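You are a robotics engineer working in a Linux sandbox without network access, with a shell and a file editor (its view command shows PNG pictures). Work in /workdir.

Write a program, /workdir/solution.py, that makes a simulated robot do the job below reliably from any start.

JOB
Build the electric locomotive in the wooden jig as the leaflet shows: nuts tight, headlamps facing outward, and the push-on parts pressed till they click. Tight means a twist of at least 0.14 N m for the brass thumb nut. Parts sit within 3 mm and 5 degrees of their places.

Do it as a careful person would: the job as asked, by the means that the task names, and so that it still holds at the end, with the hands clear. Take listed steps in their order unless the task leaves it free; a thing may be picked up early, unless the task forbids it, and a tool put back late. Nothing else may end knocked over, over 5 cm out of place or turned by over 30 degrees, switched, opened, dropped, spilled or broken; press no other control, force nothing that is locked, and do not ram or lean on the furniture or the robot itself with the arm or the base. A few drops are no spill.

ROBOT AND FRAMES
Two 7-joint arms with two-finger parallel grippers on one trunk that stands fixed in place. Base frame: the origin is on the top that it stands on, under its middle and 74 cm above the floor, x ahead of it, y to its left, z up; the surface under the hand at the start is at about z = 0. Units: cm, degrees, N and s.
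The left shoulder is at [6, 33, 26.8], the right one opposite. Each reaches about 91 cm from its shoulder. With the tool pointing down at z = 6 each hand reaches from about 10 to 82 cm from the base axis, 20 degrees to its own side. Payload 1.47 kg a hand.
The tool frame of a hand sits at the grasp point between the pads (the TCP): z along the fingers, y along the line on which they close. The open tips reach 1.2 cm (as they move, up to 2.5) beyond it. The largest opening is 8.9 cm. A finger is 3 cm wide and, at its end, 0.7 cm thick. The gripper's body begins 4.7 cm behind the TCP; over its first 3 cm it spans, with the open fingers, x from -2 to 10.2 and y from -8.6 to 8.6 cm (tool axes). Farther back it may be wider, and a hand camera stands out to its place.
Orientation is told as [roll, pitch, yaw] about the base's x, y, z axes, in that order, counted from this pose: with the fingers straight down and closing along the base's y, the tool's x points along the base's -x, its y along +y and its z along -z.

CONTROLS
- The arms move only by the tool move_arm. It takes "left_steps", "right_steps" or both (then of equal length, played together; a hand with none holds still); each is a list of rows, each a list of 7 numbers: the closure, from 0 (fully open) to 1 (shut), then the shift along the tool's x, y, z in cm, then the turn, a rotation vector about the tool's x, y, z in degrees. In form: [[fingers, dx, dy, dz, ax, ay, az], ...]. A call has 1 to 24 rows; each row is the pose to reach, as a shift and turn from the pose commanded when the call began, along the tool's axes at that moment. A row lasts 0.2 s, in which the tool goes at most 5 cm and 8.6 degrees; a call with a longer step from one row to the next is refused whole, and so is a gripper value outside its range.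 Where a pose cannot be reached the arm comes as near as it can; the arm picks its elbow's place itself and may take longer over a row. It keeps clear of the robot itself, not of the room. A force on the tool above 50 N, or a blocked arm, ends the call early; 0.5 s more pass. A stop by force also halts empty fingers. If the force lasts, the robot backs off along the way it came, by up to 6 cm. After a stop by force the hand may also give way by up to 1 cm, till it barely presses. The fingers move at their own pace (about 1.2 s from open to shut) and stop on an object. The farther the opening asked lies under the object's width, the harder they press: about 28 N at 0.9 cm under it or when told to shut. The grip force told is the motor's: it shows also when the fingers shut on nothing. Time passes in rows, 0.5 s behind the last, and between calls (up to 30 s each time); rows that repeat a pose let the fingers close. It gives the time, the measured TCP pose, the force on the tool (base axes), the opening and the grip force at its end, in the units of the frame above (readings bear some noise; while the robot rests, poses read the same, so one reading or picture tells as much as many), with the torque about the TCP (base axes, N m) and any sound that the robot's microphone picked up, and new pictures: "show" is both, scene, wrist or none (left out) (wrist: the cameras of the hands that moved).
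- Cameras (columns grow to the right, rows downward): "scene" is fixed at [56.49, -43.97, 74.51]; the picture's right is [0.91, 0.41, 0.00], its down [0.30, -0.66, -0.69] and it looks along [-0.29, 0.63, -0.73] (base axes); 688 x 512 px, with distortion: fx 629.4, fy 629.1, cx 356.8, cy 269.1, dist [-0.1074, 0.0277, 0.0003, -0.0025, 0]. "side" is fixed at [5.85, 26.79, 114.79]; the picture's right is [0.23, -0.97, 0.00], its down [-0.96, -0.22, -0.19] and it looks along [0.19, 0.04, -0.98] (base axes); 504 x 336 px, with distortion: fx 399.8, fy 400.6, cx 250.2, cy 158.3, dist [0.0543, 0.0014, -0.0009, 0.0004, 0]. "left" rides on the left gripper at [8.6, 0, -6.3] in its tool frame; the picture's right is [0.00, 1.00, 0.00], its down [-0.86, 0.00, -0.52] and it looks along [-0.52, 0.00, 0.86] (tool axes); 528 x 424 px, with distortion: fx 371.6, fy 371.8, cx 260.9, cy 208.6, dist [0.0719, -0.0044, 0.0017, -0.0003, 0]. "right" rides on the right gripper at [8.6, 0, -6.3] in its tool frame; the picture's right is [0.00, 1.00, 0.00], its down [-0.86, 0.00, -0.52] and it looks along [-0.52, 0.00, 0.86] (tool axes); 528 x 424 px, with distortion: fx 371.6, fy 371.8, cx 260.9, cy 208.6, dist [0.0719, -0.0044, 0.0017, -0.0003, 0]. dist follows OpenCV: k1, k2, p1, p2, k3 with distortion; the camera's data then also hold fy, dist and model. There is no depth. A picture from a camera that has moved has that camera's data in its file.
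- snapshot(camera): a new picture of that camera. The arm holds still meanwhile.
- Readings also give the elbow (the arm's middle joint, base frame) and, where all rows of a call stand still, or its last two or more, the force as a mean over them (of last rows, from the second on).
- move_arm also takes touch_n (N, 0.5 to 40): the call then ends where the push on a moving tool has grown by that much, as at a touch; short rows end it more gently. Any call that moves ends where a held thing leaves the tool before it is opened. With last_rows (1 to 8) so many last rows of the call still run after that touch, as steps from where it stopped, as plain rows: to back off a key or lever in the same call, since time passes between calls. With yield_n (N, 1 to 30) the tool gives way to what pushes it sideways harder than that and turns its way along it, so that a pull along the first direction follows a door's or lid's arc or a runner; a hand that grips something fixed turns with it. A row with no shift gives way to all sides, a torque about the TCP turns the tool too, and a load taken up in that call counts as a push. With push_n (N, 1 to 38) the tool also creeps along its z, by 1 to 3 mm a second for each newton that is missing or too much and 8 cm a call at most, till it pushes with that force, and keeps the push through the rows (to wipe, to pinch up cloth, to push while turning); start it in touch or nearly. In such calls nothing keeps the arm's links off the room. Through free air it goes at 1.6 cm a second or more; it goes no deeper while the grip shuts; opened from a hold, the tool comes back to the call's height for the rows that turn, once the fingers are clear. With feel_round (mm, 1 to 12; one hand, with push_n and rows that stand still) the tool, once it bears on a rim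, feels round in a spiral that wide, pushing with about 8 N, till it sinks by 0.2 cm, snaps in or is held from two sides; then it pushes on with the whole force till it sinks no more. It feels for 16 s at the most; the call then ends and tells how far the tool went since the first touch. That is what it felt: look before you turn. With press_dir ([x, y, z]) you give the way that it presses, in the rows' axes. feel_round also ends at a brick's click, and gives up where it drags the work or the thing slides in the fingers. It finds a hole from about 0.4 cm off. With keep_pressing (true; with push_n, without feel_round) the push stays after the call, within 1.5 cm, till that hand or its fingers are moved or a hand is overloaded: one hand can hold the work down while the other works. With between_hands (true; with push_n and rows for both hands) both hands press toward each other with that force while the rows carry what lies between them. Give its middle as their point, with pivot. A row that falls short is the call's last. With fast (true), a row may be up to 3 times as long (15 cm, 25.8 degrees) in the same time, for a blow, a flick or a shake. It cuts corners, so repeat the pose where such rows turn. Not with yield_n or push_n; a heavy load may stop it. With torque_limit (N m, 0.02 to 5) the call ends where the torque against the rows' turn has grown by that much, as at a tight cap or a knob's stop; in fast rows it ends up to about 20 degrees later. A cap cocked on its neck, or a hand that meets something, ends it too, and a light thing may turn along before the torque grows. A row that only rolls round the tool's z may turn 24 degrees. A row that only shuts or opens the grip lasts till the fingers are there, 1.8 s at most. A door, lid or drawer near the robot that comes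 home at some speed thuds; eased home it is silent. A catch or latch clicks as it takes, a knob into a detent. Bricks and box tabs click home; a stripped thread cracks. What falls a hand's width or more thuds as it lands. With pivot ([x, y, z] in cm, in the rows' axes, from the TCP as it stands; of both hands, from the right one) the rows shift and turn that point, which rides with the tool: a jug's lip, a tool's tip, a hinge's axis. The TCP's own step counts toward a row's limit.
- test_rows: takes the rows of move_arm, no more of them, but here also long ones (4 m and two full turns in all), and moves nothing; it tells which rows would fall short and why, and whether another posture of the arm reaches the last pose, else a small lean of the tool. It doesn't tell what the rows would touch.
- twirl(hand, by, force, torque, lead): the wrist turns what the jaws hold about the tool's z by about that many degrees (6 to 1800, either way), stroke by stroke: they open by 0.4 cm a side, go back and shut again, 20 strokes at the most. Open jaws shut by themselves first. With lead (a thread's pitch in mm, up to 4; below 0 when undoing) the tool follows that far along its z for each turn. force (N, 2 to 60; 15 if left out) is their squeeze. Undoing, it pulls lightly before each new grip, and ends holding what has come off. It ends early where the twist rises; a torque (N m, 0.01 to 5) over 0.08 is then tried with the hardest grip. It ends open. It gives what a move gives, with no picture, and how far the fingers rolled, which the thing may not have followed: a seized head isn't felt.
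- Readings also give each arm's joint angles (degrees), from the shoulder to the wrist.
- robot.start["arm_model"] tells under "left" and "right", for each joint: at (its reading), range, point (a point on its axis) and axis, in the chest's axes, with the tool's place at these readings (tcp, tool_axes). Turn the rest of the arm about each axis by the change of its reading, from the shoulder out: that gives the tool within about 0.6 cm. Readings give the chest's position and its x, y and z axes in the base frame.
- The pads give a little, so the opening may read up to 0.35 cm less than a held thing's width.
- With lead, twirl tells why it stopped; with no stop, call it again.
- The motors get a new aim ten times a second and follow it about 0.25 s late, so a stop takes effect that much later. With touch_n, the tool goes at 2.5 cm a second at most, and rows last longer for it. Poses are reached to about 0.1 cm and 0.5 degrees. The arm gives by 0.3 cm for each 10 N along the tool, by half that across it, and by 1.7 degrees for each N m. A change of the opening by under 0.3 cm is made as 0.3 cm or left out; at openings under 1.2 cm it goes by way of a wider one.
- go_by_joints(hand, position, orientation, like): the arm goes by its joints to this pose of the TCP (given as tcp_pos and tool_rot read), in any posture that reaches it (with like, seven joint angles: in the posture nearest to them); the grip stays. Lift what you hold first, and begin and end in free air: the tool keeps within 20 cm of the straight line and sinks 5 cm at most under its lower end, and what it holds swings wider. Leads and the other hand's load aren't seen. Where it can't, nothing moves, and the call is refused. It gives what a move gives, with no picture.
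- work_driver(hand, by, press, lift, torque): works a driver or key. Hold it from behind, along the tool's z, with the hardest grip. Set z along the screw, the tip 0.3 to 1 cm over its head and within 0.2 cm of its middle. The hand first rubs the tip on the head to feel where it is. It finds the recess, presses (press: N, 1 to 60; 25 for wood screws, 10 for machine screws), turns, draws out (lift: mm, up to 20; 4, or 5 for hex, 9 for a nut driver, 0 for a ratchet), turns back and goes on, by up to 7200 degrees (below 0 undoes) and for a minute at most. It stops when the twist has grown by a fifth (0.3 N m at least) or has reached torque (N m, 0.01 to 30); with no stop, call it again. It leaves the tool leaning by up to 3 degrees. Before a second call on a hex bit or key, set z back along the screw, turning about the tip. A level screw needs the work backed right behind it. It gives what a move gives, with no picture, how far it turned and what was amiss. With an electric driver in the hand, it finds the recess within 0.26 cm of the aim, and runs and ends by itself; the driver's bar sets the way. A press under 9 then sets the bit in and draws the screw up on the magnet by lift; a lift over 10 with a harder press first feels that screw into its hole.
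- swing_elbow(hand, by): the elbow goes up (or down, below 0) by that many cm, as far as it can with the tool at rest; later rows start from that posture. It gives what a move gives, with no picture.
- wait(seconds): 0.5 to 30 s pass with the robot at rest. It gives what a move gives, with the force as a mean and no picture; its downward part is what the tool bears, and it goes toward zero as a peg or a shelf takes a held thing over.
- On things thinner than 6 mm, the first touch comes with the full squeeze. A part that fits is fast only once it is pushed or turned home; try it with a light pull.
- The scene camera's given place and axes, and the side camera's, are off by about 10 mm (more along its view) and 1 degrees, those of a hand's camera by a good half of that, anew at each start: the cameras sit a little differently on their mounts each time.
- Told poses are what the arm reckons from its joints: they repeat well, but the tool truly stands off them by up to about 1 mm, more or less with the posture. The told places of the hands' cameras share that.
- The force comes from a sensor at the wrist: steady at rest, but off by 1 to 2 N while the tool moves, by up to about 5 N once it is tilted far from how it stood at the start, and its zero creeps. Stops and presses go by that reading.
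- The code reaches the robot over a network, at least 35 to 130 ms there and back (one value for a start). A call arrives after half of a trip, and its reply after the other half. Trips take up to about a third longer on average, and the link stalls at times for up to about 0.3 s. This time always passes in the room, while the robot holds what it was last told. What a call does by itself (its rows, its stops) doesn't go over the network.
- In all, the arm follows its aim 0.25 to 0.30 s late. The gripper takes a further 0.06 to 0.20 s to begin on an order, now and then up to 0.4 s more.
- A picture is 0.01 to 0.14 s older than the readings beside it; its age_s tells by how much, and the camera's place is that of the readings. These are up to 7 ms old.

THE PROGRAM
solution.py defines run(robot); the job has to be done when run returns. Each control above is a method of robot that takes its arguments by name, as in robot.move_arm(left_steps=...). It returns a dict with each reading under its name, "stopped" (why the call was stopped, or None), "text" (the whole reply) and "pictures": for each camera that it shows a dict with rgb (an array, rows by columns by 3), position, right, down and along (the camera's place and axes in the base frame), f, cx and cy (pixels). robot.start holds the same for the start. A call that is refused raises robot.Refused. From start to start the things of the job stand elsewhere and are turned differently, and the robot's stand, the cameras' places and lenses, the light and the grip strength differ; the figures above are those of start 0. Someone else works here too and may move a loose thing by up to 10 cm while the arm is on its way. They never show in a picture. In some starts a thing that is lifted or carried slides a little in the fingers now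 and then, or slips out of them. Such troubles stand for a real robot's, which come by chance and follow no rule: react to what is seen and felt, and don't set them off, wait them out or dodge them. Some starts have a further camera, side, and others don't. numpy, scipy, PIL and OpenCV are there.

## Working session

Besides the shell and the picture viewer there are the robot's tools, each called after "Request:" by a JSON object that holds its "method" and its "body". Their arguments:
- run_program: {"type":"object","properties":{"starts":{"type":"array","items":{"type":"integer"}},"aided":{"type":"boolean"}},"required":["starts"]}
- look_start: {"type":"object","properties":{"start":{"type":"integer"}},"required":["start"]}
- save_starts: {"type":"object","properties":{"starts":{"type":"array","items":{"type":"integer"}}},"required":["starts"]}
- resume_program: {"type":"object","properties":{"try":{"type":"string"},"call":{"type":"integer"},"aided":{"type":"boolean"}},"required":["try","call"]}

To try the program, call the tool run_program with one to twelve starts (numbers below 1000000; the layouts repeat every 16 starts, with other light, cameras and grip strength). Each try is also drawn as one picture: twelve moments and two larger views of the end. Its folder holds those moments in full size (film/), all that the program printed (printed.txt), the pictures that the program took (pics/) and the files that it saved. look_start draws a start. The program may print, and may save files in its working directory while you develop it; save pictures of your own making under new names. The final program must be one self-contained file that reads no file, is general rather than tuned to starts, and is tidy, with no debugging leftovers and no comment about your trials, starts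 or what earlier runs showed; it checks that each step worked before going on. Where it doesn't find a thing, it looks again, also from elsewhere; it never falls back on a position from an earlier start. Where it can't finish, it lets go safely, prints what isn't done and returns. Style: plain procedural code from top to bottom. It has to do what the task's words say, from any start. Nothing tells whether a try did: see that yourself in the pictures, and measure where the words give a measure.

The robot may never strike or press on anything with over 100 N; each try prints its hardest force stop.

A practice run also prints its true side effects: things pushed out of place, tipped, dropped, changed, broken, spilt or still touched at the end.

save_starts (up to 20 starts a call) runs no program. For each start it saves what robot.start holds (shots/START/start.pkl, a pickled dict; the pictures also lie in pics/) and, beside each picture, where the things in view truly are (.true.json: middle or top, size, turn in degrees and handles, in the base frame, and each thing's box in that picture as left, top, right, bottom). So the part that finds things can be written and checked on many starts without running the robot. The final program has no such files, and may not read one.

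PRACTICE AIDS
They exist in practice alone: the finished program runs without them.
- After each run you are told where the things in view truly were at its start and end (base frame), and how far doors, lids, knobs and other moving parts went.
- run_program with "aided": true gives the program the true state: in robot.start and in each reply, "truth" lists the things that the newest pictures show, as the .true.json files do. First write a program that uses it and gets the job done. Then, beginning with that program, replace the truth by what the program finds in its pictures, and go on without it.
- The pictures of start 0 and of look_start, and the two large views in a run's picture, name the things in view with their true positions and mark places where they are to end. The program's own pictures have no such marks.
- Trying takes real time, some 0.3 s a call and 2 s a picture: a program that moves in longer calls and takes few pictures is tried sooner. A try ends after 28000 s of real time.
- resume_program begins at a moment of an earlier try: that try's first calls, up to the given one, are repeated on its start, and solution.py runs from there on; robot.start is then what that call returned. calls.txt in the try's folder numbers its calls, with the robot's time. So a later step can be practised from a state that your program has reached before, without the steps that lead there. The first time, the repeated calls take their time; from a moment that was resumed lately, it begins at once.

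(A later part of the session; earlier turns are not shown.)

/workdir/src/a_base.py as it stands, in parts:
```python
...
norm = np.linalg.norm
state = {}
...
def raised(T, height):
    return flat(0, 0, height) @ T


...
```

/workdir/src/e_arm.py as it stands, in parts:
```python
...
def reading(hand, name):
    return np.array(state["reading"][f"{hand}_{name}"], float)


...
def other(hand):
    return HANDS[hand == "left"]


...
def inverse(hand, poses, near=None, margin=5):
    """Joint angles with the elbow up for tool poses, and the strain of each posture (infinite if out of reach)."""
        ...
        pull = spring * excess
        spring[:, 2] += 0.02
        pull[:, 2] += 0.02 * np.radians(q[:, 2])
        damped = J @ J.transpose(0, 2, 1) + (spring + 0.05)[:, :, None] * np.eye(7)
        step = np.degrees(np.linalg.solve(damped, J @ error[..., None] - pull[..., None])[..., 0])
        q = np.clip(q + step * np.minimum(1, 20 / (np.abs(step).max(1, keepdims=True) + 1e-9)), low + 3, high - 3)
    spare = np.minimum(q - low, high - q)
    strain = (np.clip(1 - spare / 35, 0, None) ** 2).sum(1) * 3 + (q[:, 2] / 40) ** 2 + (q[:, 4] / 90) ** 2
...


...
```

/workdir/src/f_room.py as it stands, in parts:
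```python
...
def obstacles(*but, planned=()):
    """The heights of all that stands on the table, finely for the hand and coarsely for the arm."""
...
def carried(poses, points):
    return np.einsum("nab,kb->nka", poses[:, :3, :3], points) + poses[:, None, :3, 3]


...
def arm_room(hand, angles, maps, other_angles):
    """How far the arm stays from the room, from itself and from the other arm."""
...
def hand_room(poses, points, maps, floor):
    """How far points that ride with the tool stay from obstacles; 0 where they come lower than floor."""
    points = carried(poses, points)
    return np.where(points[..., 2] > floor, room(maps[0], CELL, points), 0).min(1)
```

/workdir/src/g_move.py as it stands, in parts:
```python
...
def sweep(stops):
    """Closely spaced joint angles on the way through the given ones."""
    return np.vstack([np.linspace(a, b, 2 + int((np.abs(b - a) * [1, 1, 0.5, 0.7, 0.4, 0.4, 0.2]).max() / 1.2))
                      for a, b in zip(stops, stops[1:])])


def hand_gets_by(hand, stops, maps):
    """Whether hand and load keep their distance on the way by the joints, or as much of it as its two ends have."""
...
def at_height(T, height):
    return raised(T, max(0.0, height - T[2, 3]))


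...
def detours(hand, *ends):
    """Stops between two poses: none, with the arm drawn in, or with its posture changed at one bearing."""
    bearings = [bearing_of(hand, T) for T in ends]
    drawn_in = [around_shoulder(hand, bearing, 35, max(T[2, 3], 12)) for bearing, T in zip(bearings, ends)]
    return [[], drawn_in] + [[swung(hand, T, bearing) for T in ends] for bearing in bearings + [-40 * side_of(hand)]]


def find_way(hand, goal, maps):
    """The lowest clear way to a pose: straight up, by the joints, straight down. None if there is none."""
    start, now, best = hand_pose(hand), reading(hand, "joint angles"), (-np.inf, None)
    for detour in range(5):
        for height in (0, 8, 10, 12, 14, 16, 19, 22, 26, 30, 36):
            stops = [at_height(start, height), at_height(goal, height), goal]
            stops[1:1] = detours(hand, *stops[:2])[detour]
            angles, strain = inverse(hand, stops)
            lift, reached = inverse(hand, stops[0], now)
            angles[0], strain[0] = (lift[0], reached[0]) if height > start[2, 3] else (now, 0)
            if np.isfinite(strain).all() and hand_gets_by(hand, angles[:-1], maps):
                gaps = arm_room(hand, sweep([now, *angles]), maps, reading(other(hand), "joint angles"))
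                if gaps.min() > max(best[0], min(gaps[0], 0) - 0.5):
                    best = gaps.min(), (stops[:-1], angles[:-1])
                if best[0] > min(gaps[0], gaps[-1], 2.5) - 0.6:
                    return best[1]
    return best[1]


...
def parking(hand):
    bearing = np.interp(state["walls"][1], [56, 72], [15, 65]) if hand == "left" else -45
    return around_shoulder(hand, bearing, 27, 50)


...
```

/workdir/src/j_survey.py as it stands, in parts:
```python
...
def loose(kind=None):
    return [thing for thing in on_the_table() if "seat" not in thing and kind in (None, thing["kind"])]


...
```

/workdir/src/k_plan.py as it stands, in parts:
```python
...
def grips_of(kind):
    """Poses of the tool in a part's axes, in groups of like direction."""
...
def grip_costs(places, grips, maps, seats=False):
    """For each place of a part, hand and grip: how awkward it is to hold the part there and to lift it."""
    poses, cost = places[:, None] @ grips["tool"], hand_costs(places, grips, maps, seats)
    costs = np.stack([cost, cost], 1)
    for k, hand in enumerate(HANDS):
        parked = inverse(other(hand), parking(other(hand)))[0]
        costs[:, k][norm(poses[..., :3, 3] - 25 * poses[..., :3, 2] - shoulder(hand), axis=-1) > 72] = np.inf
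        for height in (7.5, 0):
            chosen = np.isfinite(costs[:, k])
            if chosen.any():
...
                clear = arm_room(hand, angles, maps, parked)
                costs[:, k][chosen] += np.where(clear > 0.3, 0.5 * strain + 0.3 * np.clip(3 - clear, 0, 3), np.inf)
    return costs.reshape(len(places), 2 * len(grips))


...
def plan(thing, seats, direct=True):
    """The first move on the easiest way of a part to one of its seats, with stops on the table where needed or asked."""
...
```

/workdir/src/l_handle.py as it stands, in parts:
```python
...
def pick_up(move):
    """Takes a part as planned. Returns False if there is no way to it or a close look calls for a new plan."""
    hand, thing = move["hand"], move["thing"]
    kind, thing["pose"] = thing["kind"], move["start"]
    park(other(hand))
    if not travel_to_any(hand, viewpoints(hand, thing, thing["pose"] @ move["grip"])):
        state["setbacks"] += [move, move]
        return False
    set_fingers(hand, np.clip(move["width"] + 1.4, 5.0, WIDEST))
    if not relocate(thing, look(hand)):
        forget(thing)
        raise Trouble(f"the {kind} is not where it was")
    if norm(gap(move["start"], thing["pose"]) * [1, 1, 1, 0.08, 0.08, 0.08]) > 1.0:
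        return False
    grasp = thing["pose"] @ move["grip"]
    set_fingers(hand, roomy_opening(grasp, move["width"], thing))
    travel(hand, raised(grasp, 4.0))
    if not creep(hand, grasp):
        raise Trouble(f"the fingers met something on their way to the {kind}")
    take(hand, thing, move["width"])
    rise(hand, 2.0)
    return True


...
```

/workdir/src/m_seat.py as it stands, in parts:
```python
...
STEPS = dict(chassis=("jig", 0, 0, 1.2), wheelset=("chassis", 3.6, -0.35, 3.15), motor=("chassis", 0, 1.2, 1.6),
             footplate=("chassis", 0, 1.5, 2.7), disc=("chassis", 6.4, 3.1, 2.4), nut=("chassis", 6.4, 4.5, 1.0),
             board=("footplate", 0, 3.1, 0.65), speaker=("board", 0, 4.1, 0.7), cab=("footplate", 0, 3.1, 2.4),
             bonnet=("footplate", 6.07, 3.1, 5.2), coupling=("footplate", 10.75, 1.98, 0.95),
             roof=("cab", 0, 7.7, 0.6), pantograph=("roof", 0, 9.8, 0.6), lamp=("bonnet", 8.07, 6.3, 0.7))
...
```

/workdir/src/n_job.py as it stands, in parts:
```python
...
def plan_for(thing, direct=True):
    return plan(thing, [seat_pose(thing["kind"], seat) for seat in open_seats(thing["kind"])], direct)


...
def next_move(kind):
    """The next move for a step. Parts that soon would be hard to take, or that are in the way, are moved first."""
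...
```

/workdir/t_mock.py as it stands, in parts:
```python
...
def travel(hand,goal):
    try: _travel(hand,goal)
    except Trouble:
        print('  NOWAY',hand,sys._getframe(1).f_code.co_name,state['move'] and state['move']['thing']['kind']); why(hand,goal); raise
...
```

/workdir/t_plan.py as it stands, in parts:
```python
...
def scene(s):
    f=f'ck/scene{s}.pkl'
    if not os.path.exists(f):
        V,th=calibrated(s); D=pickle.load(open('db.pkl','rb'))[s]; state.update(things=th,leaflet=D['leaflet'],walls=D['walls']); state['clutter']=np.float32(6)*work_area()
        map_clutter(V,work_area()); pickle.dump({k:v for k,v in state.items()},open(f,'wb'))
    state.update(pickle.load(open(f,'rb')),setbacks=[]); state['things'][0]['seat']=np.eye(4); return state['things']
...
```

```bash
cd /workdir && python - <<'E'
def sub(path, old, new, n=1):
    s=open(path).read(); assert s.count(old)>=1,(path,old); open(path,'w').write(s.replace(old,new) if n==0 else s.replace(old,new,n))
sub('src/e_arm.py','''    return q, np.where((norm(error, axis=1) < 0.1) & (spare.min(1) > margin), strain, np.inf)''','''    usual = (np.abs(q[:, 2]) < 50) | (near is not None)
    return q, np.where((norm(error, axis=1) < 0.1) & (spare.min(1) > margin) & usual, strain, np.inf)''')
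g='src/g_move.py'
sub(g,'''            stops = [at_height(start, height), at_height(goal, height), goal]
            stops[1:1] = detours(hand, *stops[:2])[detour]
            angles, strain = inverse(hand, stops)
            lift, reached = inverse(hand, stops[0], now)
            angles[0], strain[0] = (lift[0], reached[0]) if height > start[2, 3] else (now, 0)
            if np.isfinite(strain).all() and hand_gets_by(hand, angles[:-1], maps):
                gaps = arm_room(hand, sweep([now, *angles]), maps, reading(other(hand), "joint angles"))
                if gaps.min() > max(best[0], min(gaps[0], 0) - 0.5):
                    best = gaps.min(), (stops[:-1], angles[:-1])
''','''            stops = [at_height(start, height), at_height(goal, height)]
            stops[1:1] = detours(hand, *stops)[detour]
            angles, strain = inverse(hand, stops)
            (lifted, lowered), (up, down) = inverse(hand, [stops[0], goal], [now, angles[-1]])
            angles[0], strain[0] = (lifted, up) if height > start[2, 3] else (now, 0)
            if strain.sum() + down < np.inf and hand_gets_by(hand, angles, maps):
                gaps = arm_room(hand, sweep([now, *angles, lowered]), maps, reading(other(hand), "joint angles"))
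                if gaps.min() > max(best[0], min(gaps[0], 0) - 0.5):
                    best = gaps.min(), (stops, angles)
''')
k='src/k_plan.py'
sub(k,'''        parked = inverse(other(hand), parking(other(hand)))[0]
''','''        parked, angles = inverse(other(hand), parking(other(hand)))[0], np.zeros((*cost.shape, 7))
''')
sub(k,'''                angles, strain = inverse(hand, raised(poses[chosen], height), margin=7.5)
                clear = arm_room(hand, angles, maps, parked)
''','''                angles[chosen], strain = inverse(hand, raised(poses[chosen], height), None if height else angles[chosen], 7.5)
                clear = arm_room(hand, angles[chosen], maps, parked)
''')
l='src/l_handle.py'
sub(l,'''    travel(hand, raised(grasp, 4.0))
    if not creep''','''    travel(hand, raised(grasp, 4.0))
    if not find_way(hand, raised(move["goal"] @ move["grip"], 7.5), obstacles(thing)):
        state["setbacks"] += [move, move]
        return False
    if not creep''')
sub(l,'Returns False if there is no way to it or a close look calls for a new plan.','Returns False if a blocked way or a close look calls for a new plan.')
E
(python t_mock.py 1 6 0 5 > o0 2>&1 &) ; python t_mock.py 9 7 8 10 > o1 2>&1; sleep 100; cat o0 o1 | cut -c1-200
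```

```text
  NOANY left pick_up speaker 22 strain 34
   from [22. -3. 13.] yaw 66 tilt 0 [ 66  -6   0 141   0  45  66] to [-4. 15. 12.] yaw -46 tilt -5 [125 -49  -2 172  -6  60 -39]
  NOANY left pick_up speaker 20 strain 34
   from [22. -3. 13.] yaw 66 tilt 0 [ 66  -6   0 141   0  45  66] to [-4. 15. 12.] yaw -46 tilt -5 [125 -49  -2 172  -6  60 -39]
1 calls 644 top 21 [] 187
6 calls 539 top 21 [] 68
0 calls 537 top 26 [] 66
5 calls 576 top 26 [] 97
9 calls 583 top 35 [] 131
7 calls 568 top 36 [] 96
8 calls 550 top 21 [] 64
10 calls 632 top 21 [] 113
```

```bash
cd /workdir; cat lg.sh; ls v | head -40; ls runs
```

```text
#!/bin/bash
# lg.sh run from to : compact log of calls
awk -v a=$2 -v b=$3 '{n=substr($1,2)+0; if (n>=a && n<=b) print}' runs/$1/log.txt | sed "s/{'stopped.*//; s/move_arm //; s/; the commanded pose[^'\"]*\('s line[^\"]*\)\?//; s/ cpu=[0-9]*//; s/the force on the tool changed by as much as was asked/TOUCH/; s/ (right hand)//; s/ (left hand)//" | ( [ -z "$Q" ] && sed "s/q \[[^]]*\]//" || cat ) | cut -c1-${W:-330}
b.png
inf_6_coupling1.png
lay_a.png
lay_b.png
lay_c.png
lay_d.png
leaf0.png
leaf1.png
leaf2.png
leaf_all.png
p_a.png
p_b.png
p_c.png
002_start5
003_start5
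004_start5
005_start0
005_start1
005_start4
005_start9
006_start5
007_start2
008_start5
009_start5
010_start0
010_start1
010_start2
010_start3
010_start4
010_start5
010_start6
010_start7
011_start10
011_start11
011_start12
011_start13
011_start14
011_start15
011_start8
011_start9
012_start0
012_start12
013_start12
014_start12
015_start12
016_start12
017_start12
018_start12
```

View /workdir/v/leaf_all.png

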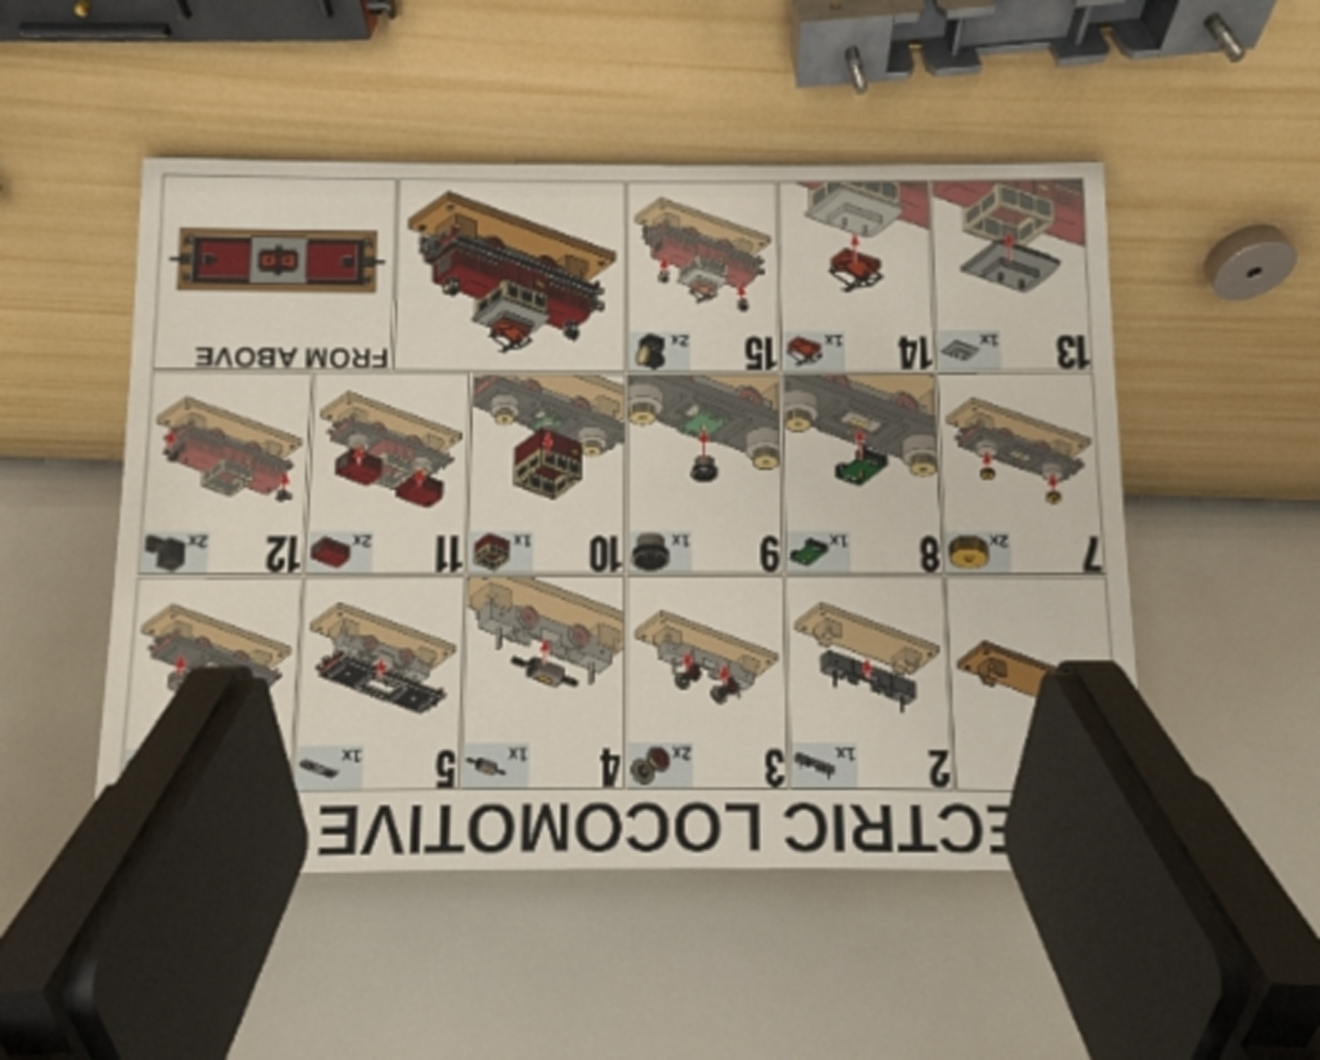

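```bash
cd /workdir && grep -h "MB" runs/01*/log.txt | cut -c1-200 | tail -5; free -m; cat /sys/fs/cgroup/memory.max 2>/dev/null; cat > t.py <<'E'
import resource
exec(open('t_plan.py').read().split("if __name__")[0])
M=lambda:resource.getrusage(0).ru_maxrss>>10
print('loaded',M())
scene(3); print('scene',M())
p=next_move('chassis'); print('plan',M())
for k in STEPS: grips_of(k)
print('grips',M(), sum(grips_of(k).nbytes for k in STEPS)>>20)
p=plan_for(loose('lamp')[0]); print('lamp',M())
p=plan_for(loose('cab')[0],False); print('cab',M())
E
python t.py; cat t_rec.py | head -20
```

```text
               total        used        free      shared  buff/cache   available
Mem:            3984         323        3586          13         297        3661
Swap:              0           0           0
loaded 147
scene 147
plan 211
grips 211 26
lamp 227
cab 354
exec(open('dev.py').read())
out={}
for s in map(int,sys.argv[2:]):
    V=survey(s); t=time.process_time()
    for h in HANDS: find_fingers([v for v in V if v['hand']==h][:5])
    calibrate(V,[],(4,3,2,1.5))
    w=find_walls(V); state['things']=[find_jig(V)]; calibrate(V,state['things'],(5,3,2)); state['leaflet']=find_leaflet(V,*w)
    where=(fixtures(*w)==0)&(GRID[...,0]>-8)&(np.minimum(*[norm(GRID-shoulder(h)[:2],axis=-1) for h in HANDS])>7)&(np.minimum(*[norm(GRID-shoulder(h)[:2],axis=-1) for h in HANDS])<82)
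    t1=time.process_time()
    recognise(V,where,as_laid_out); t2=time.process_time()
    bad=[]
    for a in truth_things(s):
        c=[(norm(b['pose'][:2,3]-a['pose'][:2,3]),b) for b in state['things'] if b['kind']==a['kind']]
        if not c: bad.append((a['kind'],'none')); continue
        d,b=min(c,key=lambda x:x[0]); e=0 if a['kind'] in ROUND else wrap(yaw_of(b['pose'])-yaw_of(a['pose']),360 if a['kind'] in ONE_WAY else 180)
        if d>.5 or abs(e)>10: bad.append((a['kind'],round(float(d),1),int(e)))
    print(s,'missing',missing(),'bad',bad,'low',[(b['kind'],round(float(b['merit']),2)) for b in sorted(state['things'],key=lambda b:b['merit'])[:4]],round(t1-t),round(t2-t1),flush=True)
    out[s]=dict(mount=dict(state['mount']),zoom=dict(state['zoom']),things=state['things'],tools=[v['tool'] for v in V],leaflet=state['leaflet'],walls=w)
pickle.dump(out,open(sys.argv[1],'wb'))
```

```bash
cd /workdir && python - <<'E'
def sub(path, old, new, n=1):
    s=open(path).read(); assert s.count(old)>=1,(path,old); open(path,'w').write(s.replace(old,new) if n==0 else s.replace(old,new,n))
sub('src/f_room.py','''    points = carried(poses, points)
    return np.where(points[..., 2] > floor''','''    if len(poses) > 200:
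        return np.concatenate([hand_room(some, points, maps, floor) for some in np.array_split(poses, 2)])
    points = carried(poses, points)
    return np.where(points[..., 2] > floor''')
E
python t.py; sed -n 30,80p dev.py; cat src/h_map.py
```

```text
loaded 147
scene 147
plan 206
grips 206 26
lamp 225
cab 236
    cv2.imwrite(path,np.vstack([np.hstack(ims[i:i+cols]) for i in range(0,len(ims),cols)]))
def load_views(d):
    out=[]
    with open(f'/workdir/runs/{d}/views.pkl','rb') as f:
        while True:
            try: v=pickle.load(f)
            except EOFError: return out
            v['rgb']=cv2.imdecode(v['rgb'],1); out.append(v)
            if 'told' in v: v['tool']=v['told']@inv(state['told mount'][v['hand']])
NAMES={'chassis':'chassis','wheelset':'wheelset','motor':'motor','footplate':'footplate','disc':'disc','roof':'roof','cab':'cab','bonnet':'bonnet','coupling':'coupling','nut':'nut','board':'board','speaker':'speaker','pantograph':'pantograph','lamp':'lamp','jig':'jig'}
def truth_things(s):
    out={}
    for f in glob.glob(f'/workdir/shots/{s}/pics/*.true.json'):
        for t in json.load(open(f))['things']:
            k=[k for k in NAMES if k in t['name']]
            if not k: continue
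            k='pantograph' if 'pantograph' in k else k[0]
            T=flat(*t['centre'][:2],0,t['yaw'])
            if k=='coupling': T=T@flat(-.6,0)
            out[k,round(t['centre'][0]),round(t['centre'][1])]=dict(kind=k,pose=T)
    return list(out.values())
def survey(s):
    setup(s); V=load_views(f'010_start{s}') if s<8 else load_views(f'011_start{s}')[:-5]
    state['wood']={h:learn_wood([v for v in V if v['hand']==h]) for h in HANDS}
    return V
def calibrated(s):
    V=survey(s); D=pickle.load(open('/workdir/db.pkl','rb'))[s]; state.update(mount=D['mount'],zoom=D['zoom'])
    for v,T in zip(V,D['tools']): v['tool']=T
    return V,D['things']


# ---------------------------------------------------------------- telling the table from what stands on it

def tints(view):
    """The picture as logarithms of brightness, yellowness and redness."""
    logs = np.log(cv2.GaussianBlur(view["rgb"].astype(np.float32), (0, 0), 0.7) + 4)
    return cv2.transform(logs, np.array([[0, 1, 0], [0, 1, -1], [1, -1.3, 0.3]], np.float32))


def learn_wood(views):
    """The commonest yellowish tint in one camera's pictures."""
    found = np.vstack([tints(view)[:280:4, ::4].reshape(-1, 3) for view in views])
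    found = found[(found[:, 1] > 0.24) & (found[:, 0] > 4.0)]
    middle = np.median(found, 0)
    for width in (3, 2, 1, 1, 1):
        middle = np.median(found[(np.abs(found - middle) < np.array([0.5, 0.06, 0.02]) * width).all(1)], 0)
    return middle


def silhouette(view, solids):
    """Which pixels the given pairs of kind and pose cover."""
    mask = np.zeros(view["rgb"].shape[:2], np.uint8)
    for kind, T in solids:
        corners = MODELS[kind]["corners"]
        pixels = np.rint(8 * project(view, apply(T, np.vstack(corners)))).astype(np.int32)
        for solid in np.split(pixels, np.cumsum([len(c) for c in corners])[:-1]):
            cv2.fillConvexPoly(mask, cv2.convexHull(solid), 1, shift=3)
    return mask


def finger_mask(view):
    return silhouette(view, [("finger", F) for F in finger_poses(view)])


def find_fingers(views):
    """Shifts a camera's mount until the fingers cover what stays dark in all its pictures."""
    hand = views[0]["hand"]
    brightest = np.max([view["rgb"][220:-10, :, 1] for view in views], 0)
    dark = cv2.threshold(brightest, 0, 1, cv2.THRESH_BINARY_INV + cv2.THRESH_OTSU)[1]

    def mismatch(shift):
        state["mount"][hand] = state["told mount"][hand] @ pose(shift)
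        return np.count_nonzero(finger_mask(views[0])[220:-10] != dark)
    options = dict(initial_simplex=np.vstack([np.zeros(3), 0.5 * np.eye(3)]), xatol=0.02, fatol=20)
    mismatch(minimize(mismatch, np.zeros(3), method="Nelder-Mead", options=options).x)


def colours(view):
    """Tints as differences from the table's, with its light and shade taken out; also marks the bare table."""
    if "colours" not in view:
        found = tints(view) - state["wood"][view["hand"]].astype(np.float32)
        light, yellow, red = cv2.split(found)
        glare = np.clip(view["rgb"][..., 0] - np.float32(215), 0, None) / 40
        alike = (yellow > -0.1 - 0.04 * glare) & (yellow < 0.17) & (red < 0.1) & (red > -0.045 - 0.06 * glare)
        alike &= cv2.morphologyEx(light, cv2.MORPH_GRADIENT, np.ones((5, 5), np.uint8)) < 0.3
        weight = (alike & (light > -0.9)).astype(np.float32)
        total, count = (cv2.GaussianBlur(cv2.resize(a, None, fx=0.25, fy=0.25, interpolation=cv2.INTER_AREA), (0, 0), 5)
                        for a in (weight * light, weight))
        found[..., 0] -= cv2.resize((total - 0.001) / (count + 0.01), light.shape[::-1])
        found[view["rgb"][..., 1] > 246, 1:] = np.nan
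        view["fingers"] = view["covered"] = cv2.dilate(finger_mask(view), np.ones((7, 7), np.uint8)) > 0
        bare = alike & (found[..., 0] > -0.45) & (found[..., 0] < 0.25) & ~view["fingers"]
        view["bare"] = cv2.medianBlur(bare.astype(np.uint8), 3) > 0
        view["colours"] = found
    return view["colours"]


def fits(found, limits):
    """Whether colours lie within a paint's limits. Glare has no tint and is judged by its brightness."""
    return ~((found < limits[..., 0::2]) | (found > limits[..., 1::2])).any(-1)


def lookup(view, points):
    """Which points a view shows, and their rows and columns."""
    pixels = project(view, points)
    column, row = (np.rint(pixels[..., k]).astype(np.int32).clip(0, view["rgb"].shape[1 - k] - 1) for k in (0, 1))
    return inside(view, pixels) & ~view["fingers"][row, column], (row, column)


def tally(views, points, mask="bare"):
    """In how many views each point is seen, and in how many of them it lies within a mask."""
    seen, within = np.zeros((2,) + points.shape[:-1], np.uint8)
    for view in views:
        colours(view)
        shown, pixels = lookup(view, points)
        shown &= norm(points - camera(view)[:3, 3], axis=-1) < 85
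        seen += shown
        within += shown & view[mask][pixels]
    return seen, within


FLOOR = np.dstack([GRID, np.zeros(GRID.shape[:2])])[::2, ::2]


def largest_patch(mask):
    mask = cv2.morphologyEx(mask.astype(np.uint8), cv2.MORPH_OPEN, np.ones((7, 7), np.uint8))
    labels = cv2.connectedComponents(mask)[1]
    return (labels == np.bincount(labels.ravel(), mask.ravel()).argmax()) & (mask > 0)


def find_walls(views):
    """How far ahead and to the left the table is known to reach."""
    top = largest_patch(tally(views, FLOOR)[1] > 0)
    return FLOOR[top.sum(1) > 24, 0, 0].max(initial=55) - 0.5, FLOOR[0, top.sum(0) > 24, 1].max(initial=50) - 0.5
```

```bash
cd /workdir && cat src/i_find.py src/d_fit.py
```

```text
# ---------------------------------------------------------------- finding the parts

KIT = dict(chassis=1, wheelset=2, motor=1, footplate=1, disc=2, nut=2, board=1, speaker=1, cab=1, bonnet=2,
           coupling=2, roof=1, pantograph=1, lamp=2)
ROUND = ("disc", "nut", "speaker")
ONE_WAY = ("bonnet", "coupling", "lamp")
UPRIGHT, ON_A_SIDE, ON_AN_END = [(0, 0, 0)], [(90, 0, 0), (-90, 0, 0)], [(0, 90, 0), (0, -90, 0)]
ON_THE_TABLE = (1, 1, 0.03, 0.1, 0.1, 15)


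def resting(kind, turn):
    """The pose of a part that is turned over and lies on the table with its middle at the origin."""
    T = pose(turn=turn)
    return flat(*-middle(kind, T)[:2], -apply(T, np.vstack(MODELS[kind]["corners"]))[:, 2].min()) @ T


def as_laid_out(kind):
    return UPRIGHT + ON_A_SIDE * (kind == "lamp")


@cache
def any_way_up(kind):
    """The turns at which a part can come to rest after a fall, each with its middle as low as it gets."""
    model, found = MODELS[kind], list(as_laid_out(kind))
    corners = np.vstack(model["corners"]) - np.average(model["skin"], 0, model["area"])
    for turn in ON_A_SIDE + ON_AN_END + [(180, 0, 0)]:
        def tipped(lean):
            return Rotation.from_rotvec([*lean, 0], degrees=True) * Rotation.from_rotvec(turn, degrees=True)
        lean = minimize(lambda lean: -tipped(lean).apply(corners)[:, 2].min(), (0, 0), method="Nelder-Mead",
                        options=dict(initial_simplex=[(0, 0), (3, 0), (0, 3)], xatol=0.1)).x
        ups = likenesses(kind, np.eye(4))[:, :3, :3] @ tipped(lean).as_matrix()[2]
        if all(norm((ups - pose(turn=known)[2, :3]) * [kind != "wheelset", 1, kind != "wheelset"], axis=1).min() > 0.3
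               for known in found):
            found.append(tuple(tipped(lean).as_rotvec(degrees=True)))
    return found


def likenesses(kind, T):
    """All poses in which a part looks as it does in the given one."""
    period = 15 if kind in ROUND else 360 if kind in ONE_WAY else 180
    return np.array([T @ flat(0, 0, 0, yaw) for yaw in range(0, 360, period)])


def placements(places, yaws, rest):
    poses = np.repeat([[flat(0, 0, 0, yaw) @ rest for yaw in yaws]], len(places), 0)
    poses[:, :, :2, 3] += np.array(places)[:, None, :2]
    return poses.reshape(-1, 4, 4)


def likeness(kind, poses, views, most):
    """For each pose: the share of a part's surface that shows its paint, less the share that shows the bare table."""
    model = MODELS[kind]
    area = np.cumsum(model["area"] * (model["facing"] @ poses[0][2, :3] > -0.5))
    i = np.searchsorted(area, (np.arange(most) + 0.5) / most * area[-1])
    points = carried(poses, model["skin"][i])
    total, weight, possible = 0, 1e-9, 0
    for view in views:
        found = colours(view)
        rays = unit(np.einsum("na,nab->nb", camera(view)[:3, 3] - points.mean(1), poses[:, :3, :3]))
        facing = np.clip(rays @ model["facing"][i].T, 0, None)
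        shown, pixels = lookup(view, points)
        shown &= ~view["covered"][pixels]
        total += (facing * shown * (fits(found[pixels], model["limits"][i]) * 1.0 - view["bare"][pixels])).sum(1)
        weight += (facing * shown).sum(1)
        possible += facing.sum(1)
    return total / (0.75 * weight + 0.25 * possible)


def climb(kind, T, views, steps, most):
    """Shifts and turns a part on the table, in ever smaller steps, to where the colours agree best."""
    for step in steps:
        turn = np.degrees(2 * step / extent(kind).max())
        for _ in range(5):
            here = middle(kind, T) * [1, 1, 0]
            places = here + apply(flat(0, 0, 0, yaw_of(T)), lattice([0, -step, step], [0, -step, step], [0]))
            poses = placements(places, [0] if kind in ROUND else [0, -turn, turn], pose(-here) @ T)
            merits = likeness(kind, poses, views, most)
            T = poses[merits.argmax()]
            if merits.argmax() == 0:
                break
    return T, merits.max()


def pixels_per_cm(view, point):
    return focal(view)[0] / norm(point - camera(view)[:3, 3])


def standing_free(kind, T, views):
    """The share of a band round a part's outline that shows the table or other known things."""
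    free = []
    for view in views:
        scale = pixels_per_cm(view, T[:3, 3])
        distance = cv2.distanceTransform(1 - silhouette(view, [(kind, T)]), cv2.DIST_L2, 3)
        free += [(view["bare"] | view["covered"])[(distance > 3.5 + 0.1 * scale) & (distance < 4.5 + 0.5 * scale)]]
    return np.concatenate(free + [[0]]).mean()


def judged(kind, T, views):
    """A guess, fitted to the edges and given a merit."""
    scale = max(pixels_per_cm(view, T[:3, 3]) for view in views)
    change, match = refine([(kind, T)], views, ON_THE_TABLE, 1.2 + scale * np.array([0.2, 0.1, 0.04, 0.03]), most=350)
    T = change @ T
    colour = max(0, likeness(kind, T[None], views, 300)[0])
    usual = 1.0 if T[2, 2] > 0.9 or kind == "lamp" else 0.85
    return dict(kind=kind, pose=T, merit=usual * match * colour * (0.3 + 0.7 * standing_free(kind, T, views)))


def best_views(views, points):
    """The three views that show most of some points, from near and from above."""
    merits = []
    for view in views:
        colours(view)
        shown, pixels = lookup(view, points)
        ray = camera(view)[:3, 3] - points.mean(0)
        merits.append(np.mean(shown & ~view["covered"][pixels]) ** 2 * ray[2] / norm(ray) ** 2)
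    return [views[k] for k in np.argsort(merits)[:-4:-1] if merits[k] > 0.45 * max(merits)]


def cover(views, solids):
    """Marks the pixels that known things account for."""
    for view in views:
        colours(view)
        shown = [(kind, T) for kind, T in solids if inside(view, project(view, apply(T, MODELS[kind]["edge"]))).any()]
        view["covered"] = view["fingers"] | (cv2.dilate(silhouette(view, shown), np.ones((7, 7), np.uint8)) > 0)


def patches(views, where):
    """Groups of cells at which something stands that no known thing accounts for."""
    points = np.c_[GRID[where], np.full(where.sum(), 0.9)]
    seen, bare = tally(views, points)
    solid = np.zeros(where.shape, np.uint8)
    solid[where] = (bare == 0) & (seen > tally(views, points, "covered")[1])
    solid = cv2.morphologyEx(solid, cv2.MORPH_OPEN, np.ones((2, 2), np.uint8), anchor=(0, 0))
    count, labels = cv2.connectedComponents(cv2.dilate(solid, np.ones((3, 3), np.uint8)))
    cells_, labels = GRID[solid > 0], labels[solid > 0]
    return [np.insert(cells_[labels == k], 2, 0.9, 1) for k in range(1, count) if (labels == k).sum() * CELL ** 2 > 0.6]


def likely_poses(kind, rest, places, views):
    """The few ways in which a part at rest near some places would agree best with the colours there."""
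    upright, length = rest[2, 2] > 0.9, extent(kind).max()
    period = 360 if kind in ONE_WAY or not upright else 1 if kind in ROUND else 180
    yaws = np.arange(0, period, 7.5 if length > 8 else 15)
    poses = placements(places, yaws, rest)
    merits = likeness(kind, poses, views, 50).reshape(len(places), -1)
    best = merits.max(0)
    peaks = (best >= np.roll(best, 1)) & (best >= np.roll(best, -1)) & (best > max(0.2, best.max() - 0.25))
    chosen = []
    for k in np.argsort(-best):
        if peaks[k] and all(abs(wrap(yaws[k] - yaws[j], period)) > 35 for j in chosen):
            chosen.append(k)
    steps = np.array([2, 1, 0.5]) * (0.12 + 0.02 * length)
    return [climb(kind, poses[merits[:, k].argmax() * len(yaws) + k], views, steps, int(80 + 16 * length))
            for k in chosen[:4]]


def guesses(patch, views, kinds, turns):
    """What a patch could be: each kind of part that suits its size and colours, in its likeliest poses."""
    views, found = best_views(views, patch), []
    centre, sides, _ = cv2.minAreaRect(np.float32(patch[:, :2]))
    places = np.vstack([centre, thinned(patch[:, :2], 10), (thinned(patch[:, :2], 9) + centre) / 2])
    for kind in kinds if views else []:
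        for turn in turns(kind):
            rest = resting(kind, turn)
            size = np.abs(rest[:3, :3]) @ extent(kind)
            room_for_it = 2.2 * np.prod(size[:2] + 0.5 * size[2] + 1)
            if max(sides) + CELL > 0.55 * size[:2].max() and len(patch) * CELL ** 2 < room_for_it:
                found += [(kind, T, colour * (0.3 + 0.7 * standing_free(kind, T, views)))
                          for T, colour in likely_poses(kind, rest, places, views) if colour > 0.35]
    return [judged(kind, T, views) for kind, T, merit in found if merit > max(0.3, 0.7 * max(f[2] for f in found))]


def overlap(a, b):
    reach = min(extent(a["kind"]).min(), extent(b["kind"]).min()) / 4
    return any(depths(MODELS[p["kind"]], apply(inv(p["pose"]) @ q["pose"], thinned(MODELS[q["kind"]]["skin"], 200))).min() < -0.2
               or norm(middle(p["kind"], p["pose"]) - middle(q["kind"], q["pose"])) < 4 * reach for p, q in ((a, b), (b, a)))


def missing():
    return [kind for kind, count in KIT.items() if sum(thing["kind"] == kind for thing in state["things"]) < count]


def surroundings(*but):
    return solids_of(on_the_table(*but)) + [("leaflet", state["leaflet"])]


def recognise(views, where, turns):
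    """Adds the missing parts that the views show to the known things, the plainest first."""
    tried = {}
    for floor in (0.3, 0.2, 0.12):
        cover(views, surroundings())
        found = []
        for patch in patches(views, where) if missing() else []:
            key = (len(patch), *patch.mean(0).round(1))
            if key not in tried:
                tried[key] = guesses(patch, views, missing(), turns)
            found += tried[key]
        for guess in sorted(found, key=lambda guess: -guess["merit"]):
            if guess["merit"] > floor and guess["kind"] in missing() and not any(overlap(guess, t) for t in state["things"]):
                state["things"].append(guess)


def find_jig(views):
    """Finds the jig by the tint of its wood. None if it is not in sight."""
    for view in views:
        view["beech"] = fits(colours(view), np.array(PAINTS["beech"]))
    seen, beech = tally(views, FLOOR + 1.2 * UP, "beech")
    share = cv2.blur(np.float32(beech / np.maximum(seen, 1)), (5, 5))
    patch = FLOOR[largest_patch((share > 0.5) & (FLOOR[..., 0] > 8))]
    if len(patch) < 100:
        return None
    views = best_views(views, patch)
    poses = placements(np.vstack([patch.mean(0), thinned(patch, 60)]), range(0, 180, 6), np.eye(4))
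    T = climb("jig", poses[likeness("jig", poses, views, 100).argmax()], views, (1, 0.5, 0.25), 400)[0]
    change, match = refine([("jig", T)], views, ON_THE_TABLE, (6, 4, 2.5, 1.5))
    return dict(kind="jig", pose=change @ T, seat=np.eye(4)) if match > 0.15 else None


def find_leaflet(views, far, left):
    """Finds the stand by its paper, then fits its foot to where the bare table ends."""
    poses = placements(lattice(far - np.array([19, 21, 23]), np.arange(-60, left - 19, 2.0), [0]), [0], np.eye(4))
    T = poses[likeness("leaflet", poses, views, 200).argmax()]
    bare = tally(views, FLOOR)[1] > 0
    band = lattice(np.arange(-3.25, 12, 0.5), np.arange(-24.25, 24.5, 0.5), [0])
    outside = np.where((band[:, 0] < -0.3) | (np.abs(band[:, 1]) > 21.3), 1, -1)
    for step in (2, 1, 1, 0.5, 0.5, 0.25):
        poses = np.array([T @ flat(x, y, 0, 2 * turn) for x, y, turn in lattice(*[(0, -step, step)] * 3)])
        T = poses[((bare[cells(carried(poses, band), 2 * CELL)] - 0.5) @ outside).argmax()]
    return T

# ---------------------------------------------------------------- fitting models to pictures

def told_pose(picture):
    T = pose(picture["position"])
    T[:3, :3] = Rotation.from_matrix(np.array([picture[k] for k in ("right", "down", "along")]).T).as_matrix()
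    return T


def make_view(hand, picture, opening):
    return dict(hand=hand, rgb=np.ascontiguousarray(picture["rgb"], np.uint8), opening=opening,
                tool=told_pose(picture) @ inv(state["told mount"][hand]),
                focal=np.array([picture["f"], picture.get("fy", picture["f"])]),
                centre=np.array([picture["cx"], picture["cy"]]), dist=np.array(picture.get("dist", np.zeros(5)), float))


def focal(view):
    return view["focal"] * state["zoom"][view["hand"]]


def camera(view):
    return view["tool"] @ state["mount"][view["hand"]]


def project(view, points):
    """Pixels of points in the base frame; those behind or far beside the camera land outside the picture."""
    q = apply(inv(camera(view)), points)
    x, y = (np.clip(q[..., k] / np.maximum(q[..., 2], 1e-3), -1.5, 1.5) for k in (0, 1))
    k1, k2, p1, p2, k3 = view["dist"]
    r = x * x + y * y
    stretch = 1 + r * (k1 + r * (k2 + r * k3))
    u = x * stretch + 2 * p1 * x * y + p2 * (r + 2 * x * x)
    v = y * stretch + 2 * p2 * x * y + p1 * (r + 2 * y * y)
    return np.stack([u, v], -1) * focal(view) + view["centre"]


def ground(view, pixels, height=0.0):
    """Where the rays through pixels meet a level plane."""
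    lens = np.eye(3)
    lens[[0, 1], [0, 1]], lens[:2, 2] = focal(view), view["centre"]
    xy = cv2.undistortPoints(np.array(pixels, float).reshape(-1, 1, 2), lens, view["dist"]).reshape(-1, 2)
    C = camera(view)
    rays = np.c_[xy, np.ones(len(xy))] @ C[:3, :3].T
    return C[:3, 3] + rays * ((height - C[2, 3]) / np.minimum(rays[:, 2:], -1e-3))


def inside(view, pixels, margin=2):
    return ((pixels > margin) & (pixels < np.array(view["rgb"].shape[1::-1]) - 1 - margin)).all(-1)


def sample(image, pixels):
    grid = pixels.astype(np.float32).reshape(-1, pixels.shape[-2], 2)
    found = cv2.remap(image, grid, None, cv2.INTER_LINEAR, borderMode=cv2.BORDER_REPLICATE)
    return found.reshape(pixels.shape[:-1] + image.shape[2:])


def tip_depth(opening):
    """How far the fingertips reach beyond the TCP."""
    return np.sqrt(5.5 ** 2 - (opening / 2 - 0.9) ** 2) - 3.0


def finger_poses(view):
    shift = (0, view["opening"] / 2, tip_depth(view["opening"]))
    return [view["tool"] @ flat(0, 0, 0, yaw) @ pose(shift) for yaw in (0, 180)]


def in_sight(view, points, blockers):
    """Which points in the base frame lie in the picture, behind neither the fingers nor other things."""
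    eye = camera(view)[:3, 3]
    pixels = project(view, points)
    seen = inside(view, pixels, 4)
    if "screened" in view:
        seen[seen] = view["screened"][tuple(pixels[seen, ::-1].astype(int).T)] == 0
    for kind, T in list(blockers) + [("finger", F) for F in finger_poses(view)]:
        back = inv(T)
        seen[seen] = ~hidden(MODELS[kind], apply(back, points[seen]), apply(back, eye))
    return seen


def thinned(chosen, most):
    return chosen[np.linspace(0, len(chosen) - 1, most).astype(int)] if len(chosen) > most else chosen


def visible_edges(view, model, T, blockers=(), most=900):
    eye = apply(inv(T), camera(view)[:3, 3])
    ray = unit(eye - model["edge"])
    a, b = (model["side_a"] * ray).sum(1), (model["side_b"] * ray).sum(1)
    facing = np.where(model["sharp"], (a > 0) | (b > 0), a * b < 0) & (np.abs((model["along"] * ray).sum(1)) < 0.96)
    chosen = thinned(np.flatnonzero(facing), most)
    chosen = chosen[in_sight(view, apply(T, model["edge"][chosen]), blockers)]
    return chosen[~hidden(model, model["edge"][chosen], eye, model["owner"][chosen])]


def contrast(view):
    """The picture as brightness and two strengthened colour differences."""
    if "contrast" not in view:
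        mix = np.array([[0.4, 0.45, 0.15], [1.3, -1.3, 0], [0, 0.9, -0.9]], np.float32)
        image = cv2.transform(view["rgb"].astype(np.float32), mix)
        image[..., 1:] = cv2.GaussianBlur(image[..., 1:], (0, 0), 0.7)
        view["contrast"] = image
    return view["contrast"]


def edge_offsets(view, points, along, reach):
    """Searches across edges: the distance in pixels to the likeliest step, its strength and the way across."""
    pixels = project(view, points)
    tangent = unit(project(view, points + 0.02 * along) - pixels)
    across = np.c_[-tangent[:, 1], tangent[:, 0]]
    steps = np.arange(-reach - 1.5, reach + 1.6, 0.5)
    line = pixels[:, None] + steps[:, None] * across[:, None]
    profile = sum(sample(contrast(view), line + side * tangent[:, None]) for side in (-1.2, 0, 1.2)) / 3
    slope = norm(profile[:, 3:] - profile[:, :-3], axis=2)
    before, peak, after = slope[:, :-2], slope[:, 1:-1], slope[:, 2:]
    spot = steps[2:-3] + 0.25 + 0.25 * (after - before) / np.maximum(2 * peak - before - after, 1e-3)
    strength = peak / (profile[:, 2:-3, 0] + 45)
    merit = np.where((peak >= before) & (peak > after), np.minimum(strength, 0.2) * np.exp(-(spot / reach) ** 2), 0)
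    best = np.arange(len(points)), merit.argmax(1)
    found = merit[best] > 0
    return np.where(found, spot[best], reach), strength[best] * found, across


def pixel_rates(view, points, across, frame):
    """Pixels that points move across their edges for each cm and degree that they move in the axes of a frame."""
    C = camera(view)
    q = apply(inv(C), points)
    n = across * focal(view) / q[:, 2:]
    rate = np.c_[n, -(n * q[:, :2]).sum(1) / q[:, 2]] @ C[:3, :3].T @ frame[:3, :3]
    return np.c_[rate, np.radians(np.cross(apply(inv(frame), points), rate))]


def trust(strength):
    return np.clip((strength - 0.03) / 0.07, 0, 1)


def solve_robustly(rates, offsets, weights, reach, stiffness, away):
    """The step that fits most edges, held by a spring towards where the estimate began."""
    step = np.zeros(rates.shape[1])
    for scale in (reach, reach / 2, reach / 3, reach / 4):
        w = weights / (1 + ((offsets - rates @ step) / max(scale, 0.35)) ** 2) ** 2
        information = rates.T @ (rates * w[:, None]) + stiffness
        step = np.linalg.solve(information, rates.T @ (w * offsets) - stiffness @ away)
    return step


def refine(solids, views, spread, reaches, blockers=(), most=900, axes=np.eye(4)):
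    """Fits the edges of pairs of kind and pose to views, moving all of them as one.

    spread is how far they may shift and turn along the given axes, reaches how many pixels each round searches.
    Returns the change of pose and the share of the visible edges that the pictures show.
    """
    frame, change, away = axes.copy(), np.eye(4), np.zeros(6)
    frame[:3, 3] = np.mean([middle(kind, T) for kind, T in solids], 0)
    stiffness = np.diag(np.array(spread, float) ** -2)
    for turn, reach in enumerate(reaches):
        moved = [(kind, change @ T) for kind, T in solids]
        if turn in (0, len(reaches) - 2):
            chosen = [(view, k, visible_edges(view, MODELS[kind], T, moved[:k] + moved[k + 1:] + list(blockers), most))
                      for view in views for k, (kind, T) in enumerate(moved)]
        rows = []
        for view, k, i in chosen:
            model, T = MODELS[moved[k][0]], moved[k][1]
            if len(i) > 5:
                points = apply(T, model["edge"][i])
                offsets, strength, across = edge_offsets(view, points, model["along"][i] @ T[:3, :3].T, reach)
                rows.append(np.c_[pixel_rates(view, points, across, frame), offsets, trust(strength),
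                                  model["length"][i] / model["length"][i].mean()])
        if not rows:
            return change, 0.0
        rates, offsets, trusted, lengths = (np.vstack(rows)[:, k] for k in (slice(6), 6, 7, 8))
        step = solve_robustly(rates, offsets, trusted * lengths, reach, stiffness, away)
        away += step
        change = frame @ pose(step[:3], step[3:]) @ inv(frame) @ change
    leeway = 0.7 + 0.02 * norm(rates[:, :3], axis=1)
    return change, np.average(trusted * np.exp(-((offsets - rates @ step) / leeway) ** 2), weights=lengths)


def calibrate(views, things, reaches):
    """Fits the cameras' mounts and focal lengths, together with the things' poses, to those things and the fingers."""
    count = 14 + 6 * (len(things) + len(views))
    spread = np.r_[np.tile([0.6, 0.6, 1.2, 0.6, 0.6, 0.6, 0.006], 2), np.tile([2, 2, 0.03, 0.05, 0.05, 10], len(things)),
                   np.tile([0.04, 0.04, 0.04, 0.06, 0.06, 0.06], len(views))]
    away = np.zeros(count)
    away[:14] = np.ravel([np.r_[gap(state["told mount"][h], state["mount"][h]), state["zoom"][h] - 1] for h in HANDS])
    for reach in reaches:
        rates, facts = [], []
        for v, view in enumerate(views, len(things)):
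            seen = [(t, thing["kind"], thing["pose"]) for t, thing in enumerate(things)]
            for t, kind, T in seen + [(None, "finger", F) for F in finger_poses(view)]:
                model = MODELS[kind]
                i = visible_edges(view, model, T, most=1500 if kind == "jig" else 400)
                if len(i) < 10:
                    continue
                points = apply(T, model["edge"][i])
                offsets, strength, across = edge_offsets(view, points, model["along"][i] @ T[:3, :3].T, reach)
                block, first = np.zeros((len(i), count), np.float32), 7 * HANDS.index(view["hand"])
                block[:, first:first + 6] = -pixel_rates(view, points, across, camera(view))
                block[:, first + 6] = ((project(view, points) - view["centre"]) * across).sum(1)
                if t is not None:
                    block[:, 14 + 6 * t:20 + 6 * t] = pixel_rates(view, points, across, pose(T[:3, 3]))
                    block[:, 14 + 6 * v:20 + 6 * v] = -pixel_rates(view, points, across, view["tool"])
                rates.append(block)
                facts.append(np.c_[offsets, trust(strength) * (0.1 if t is None else 1)])
        step = solve_robustly(np.vstack(rates), *np.vstack(facts).T, reach, np.diag(spread ** -2), away)
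        away += step
        for hand, change in zip(HANDS, step[:14].reshape(2, 7)):
            state["mount"][hand] = state["mount"][hand] @ pose(change[:3], change[3:6])
            state["zoom"][hand] += change[6]
        changes = [pose(change[:3], change[3:]) for change in step[14:].reshape(-1, 6)]
        for thing, change in zip(things, changes):
            here = pose(thing["pose"][:3, 3])
            thing["pose"] = here @ change @ inv(here) @ thing["pose"]
        for view, change in zip(views, changes[len(things):]):
            view["tool"] = view["tool"] @ change
```

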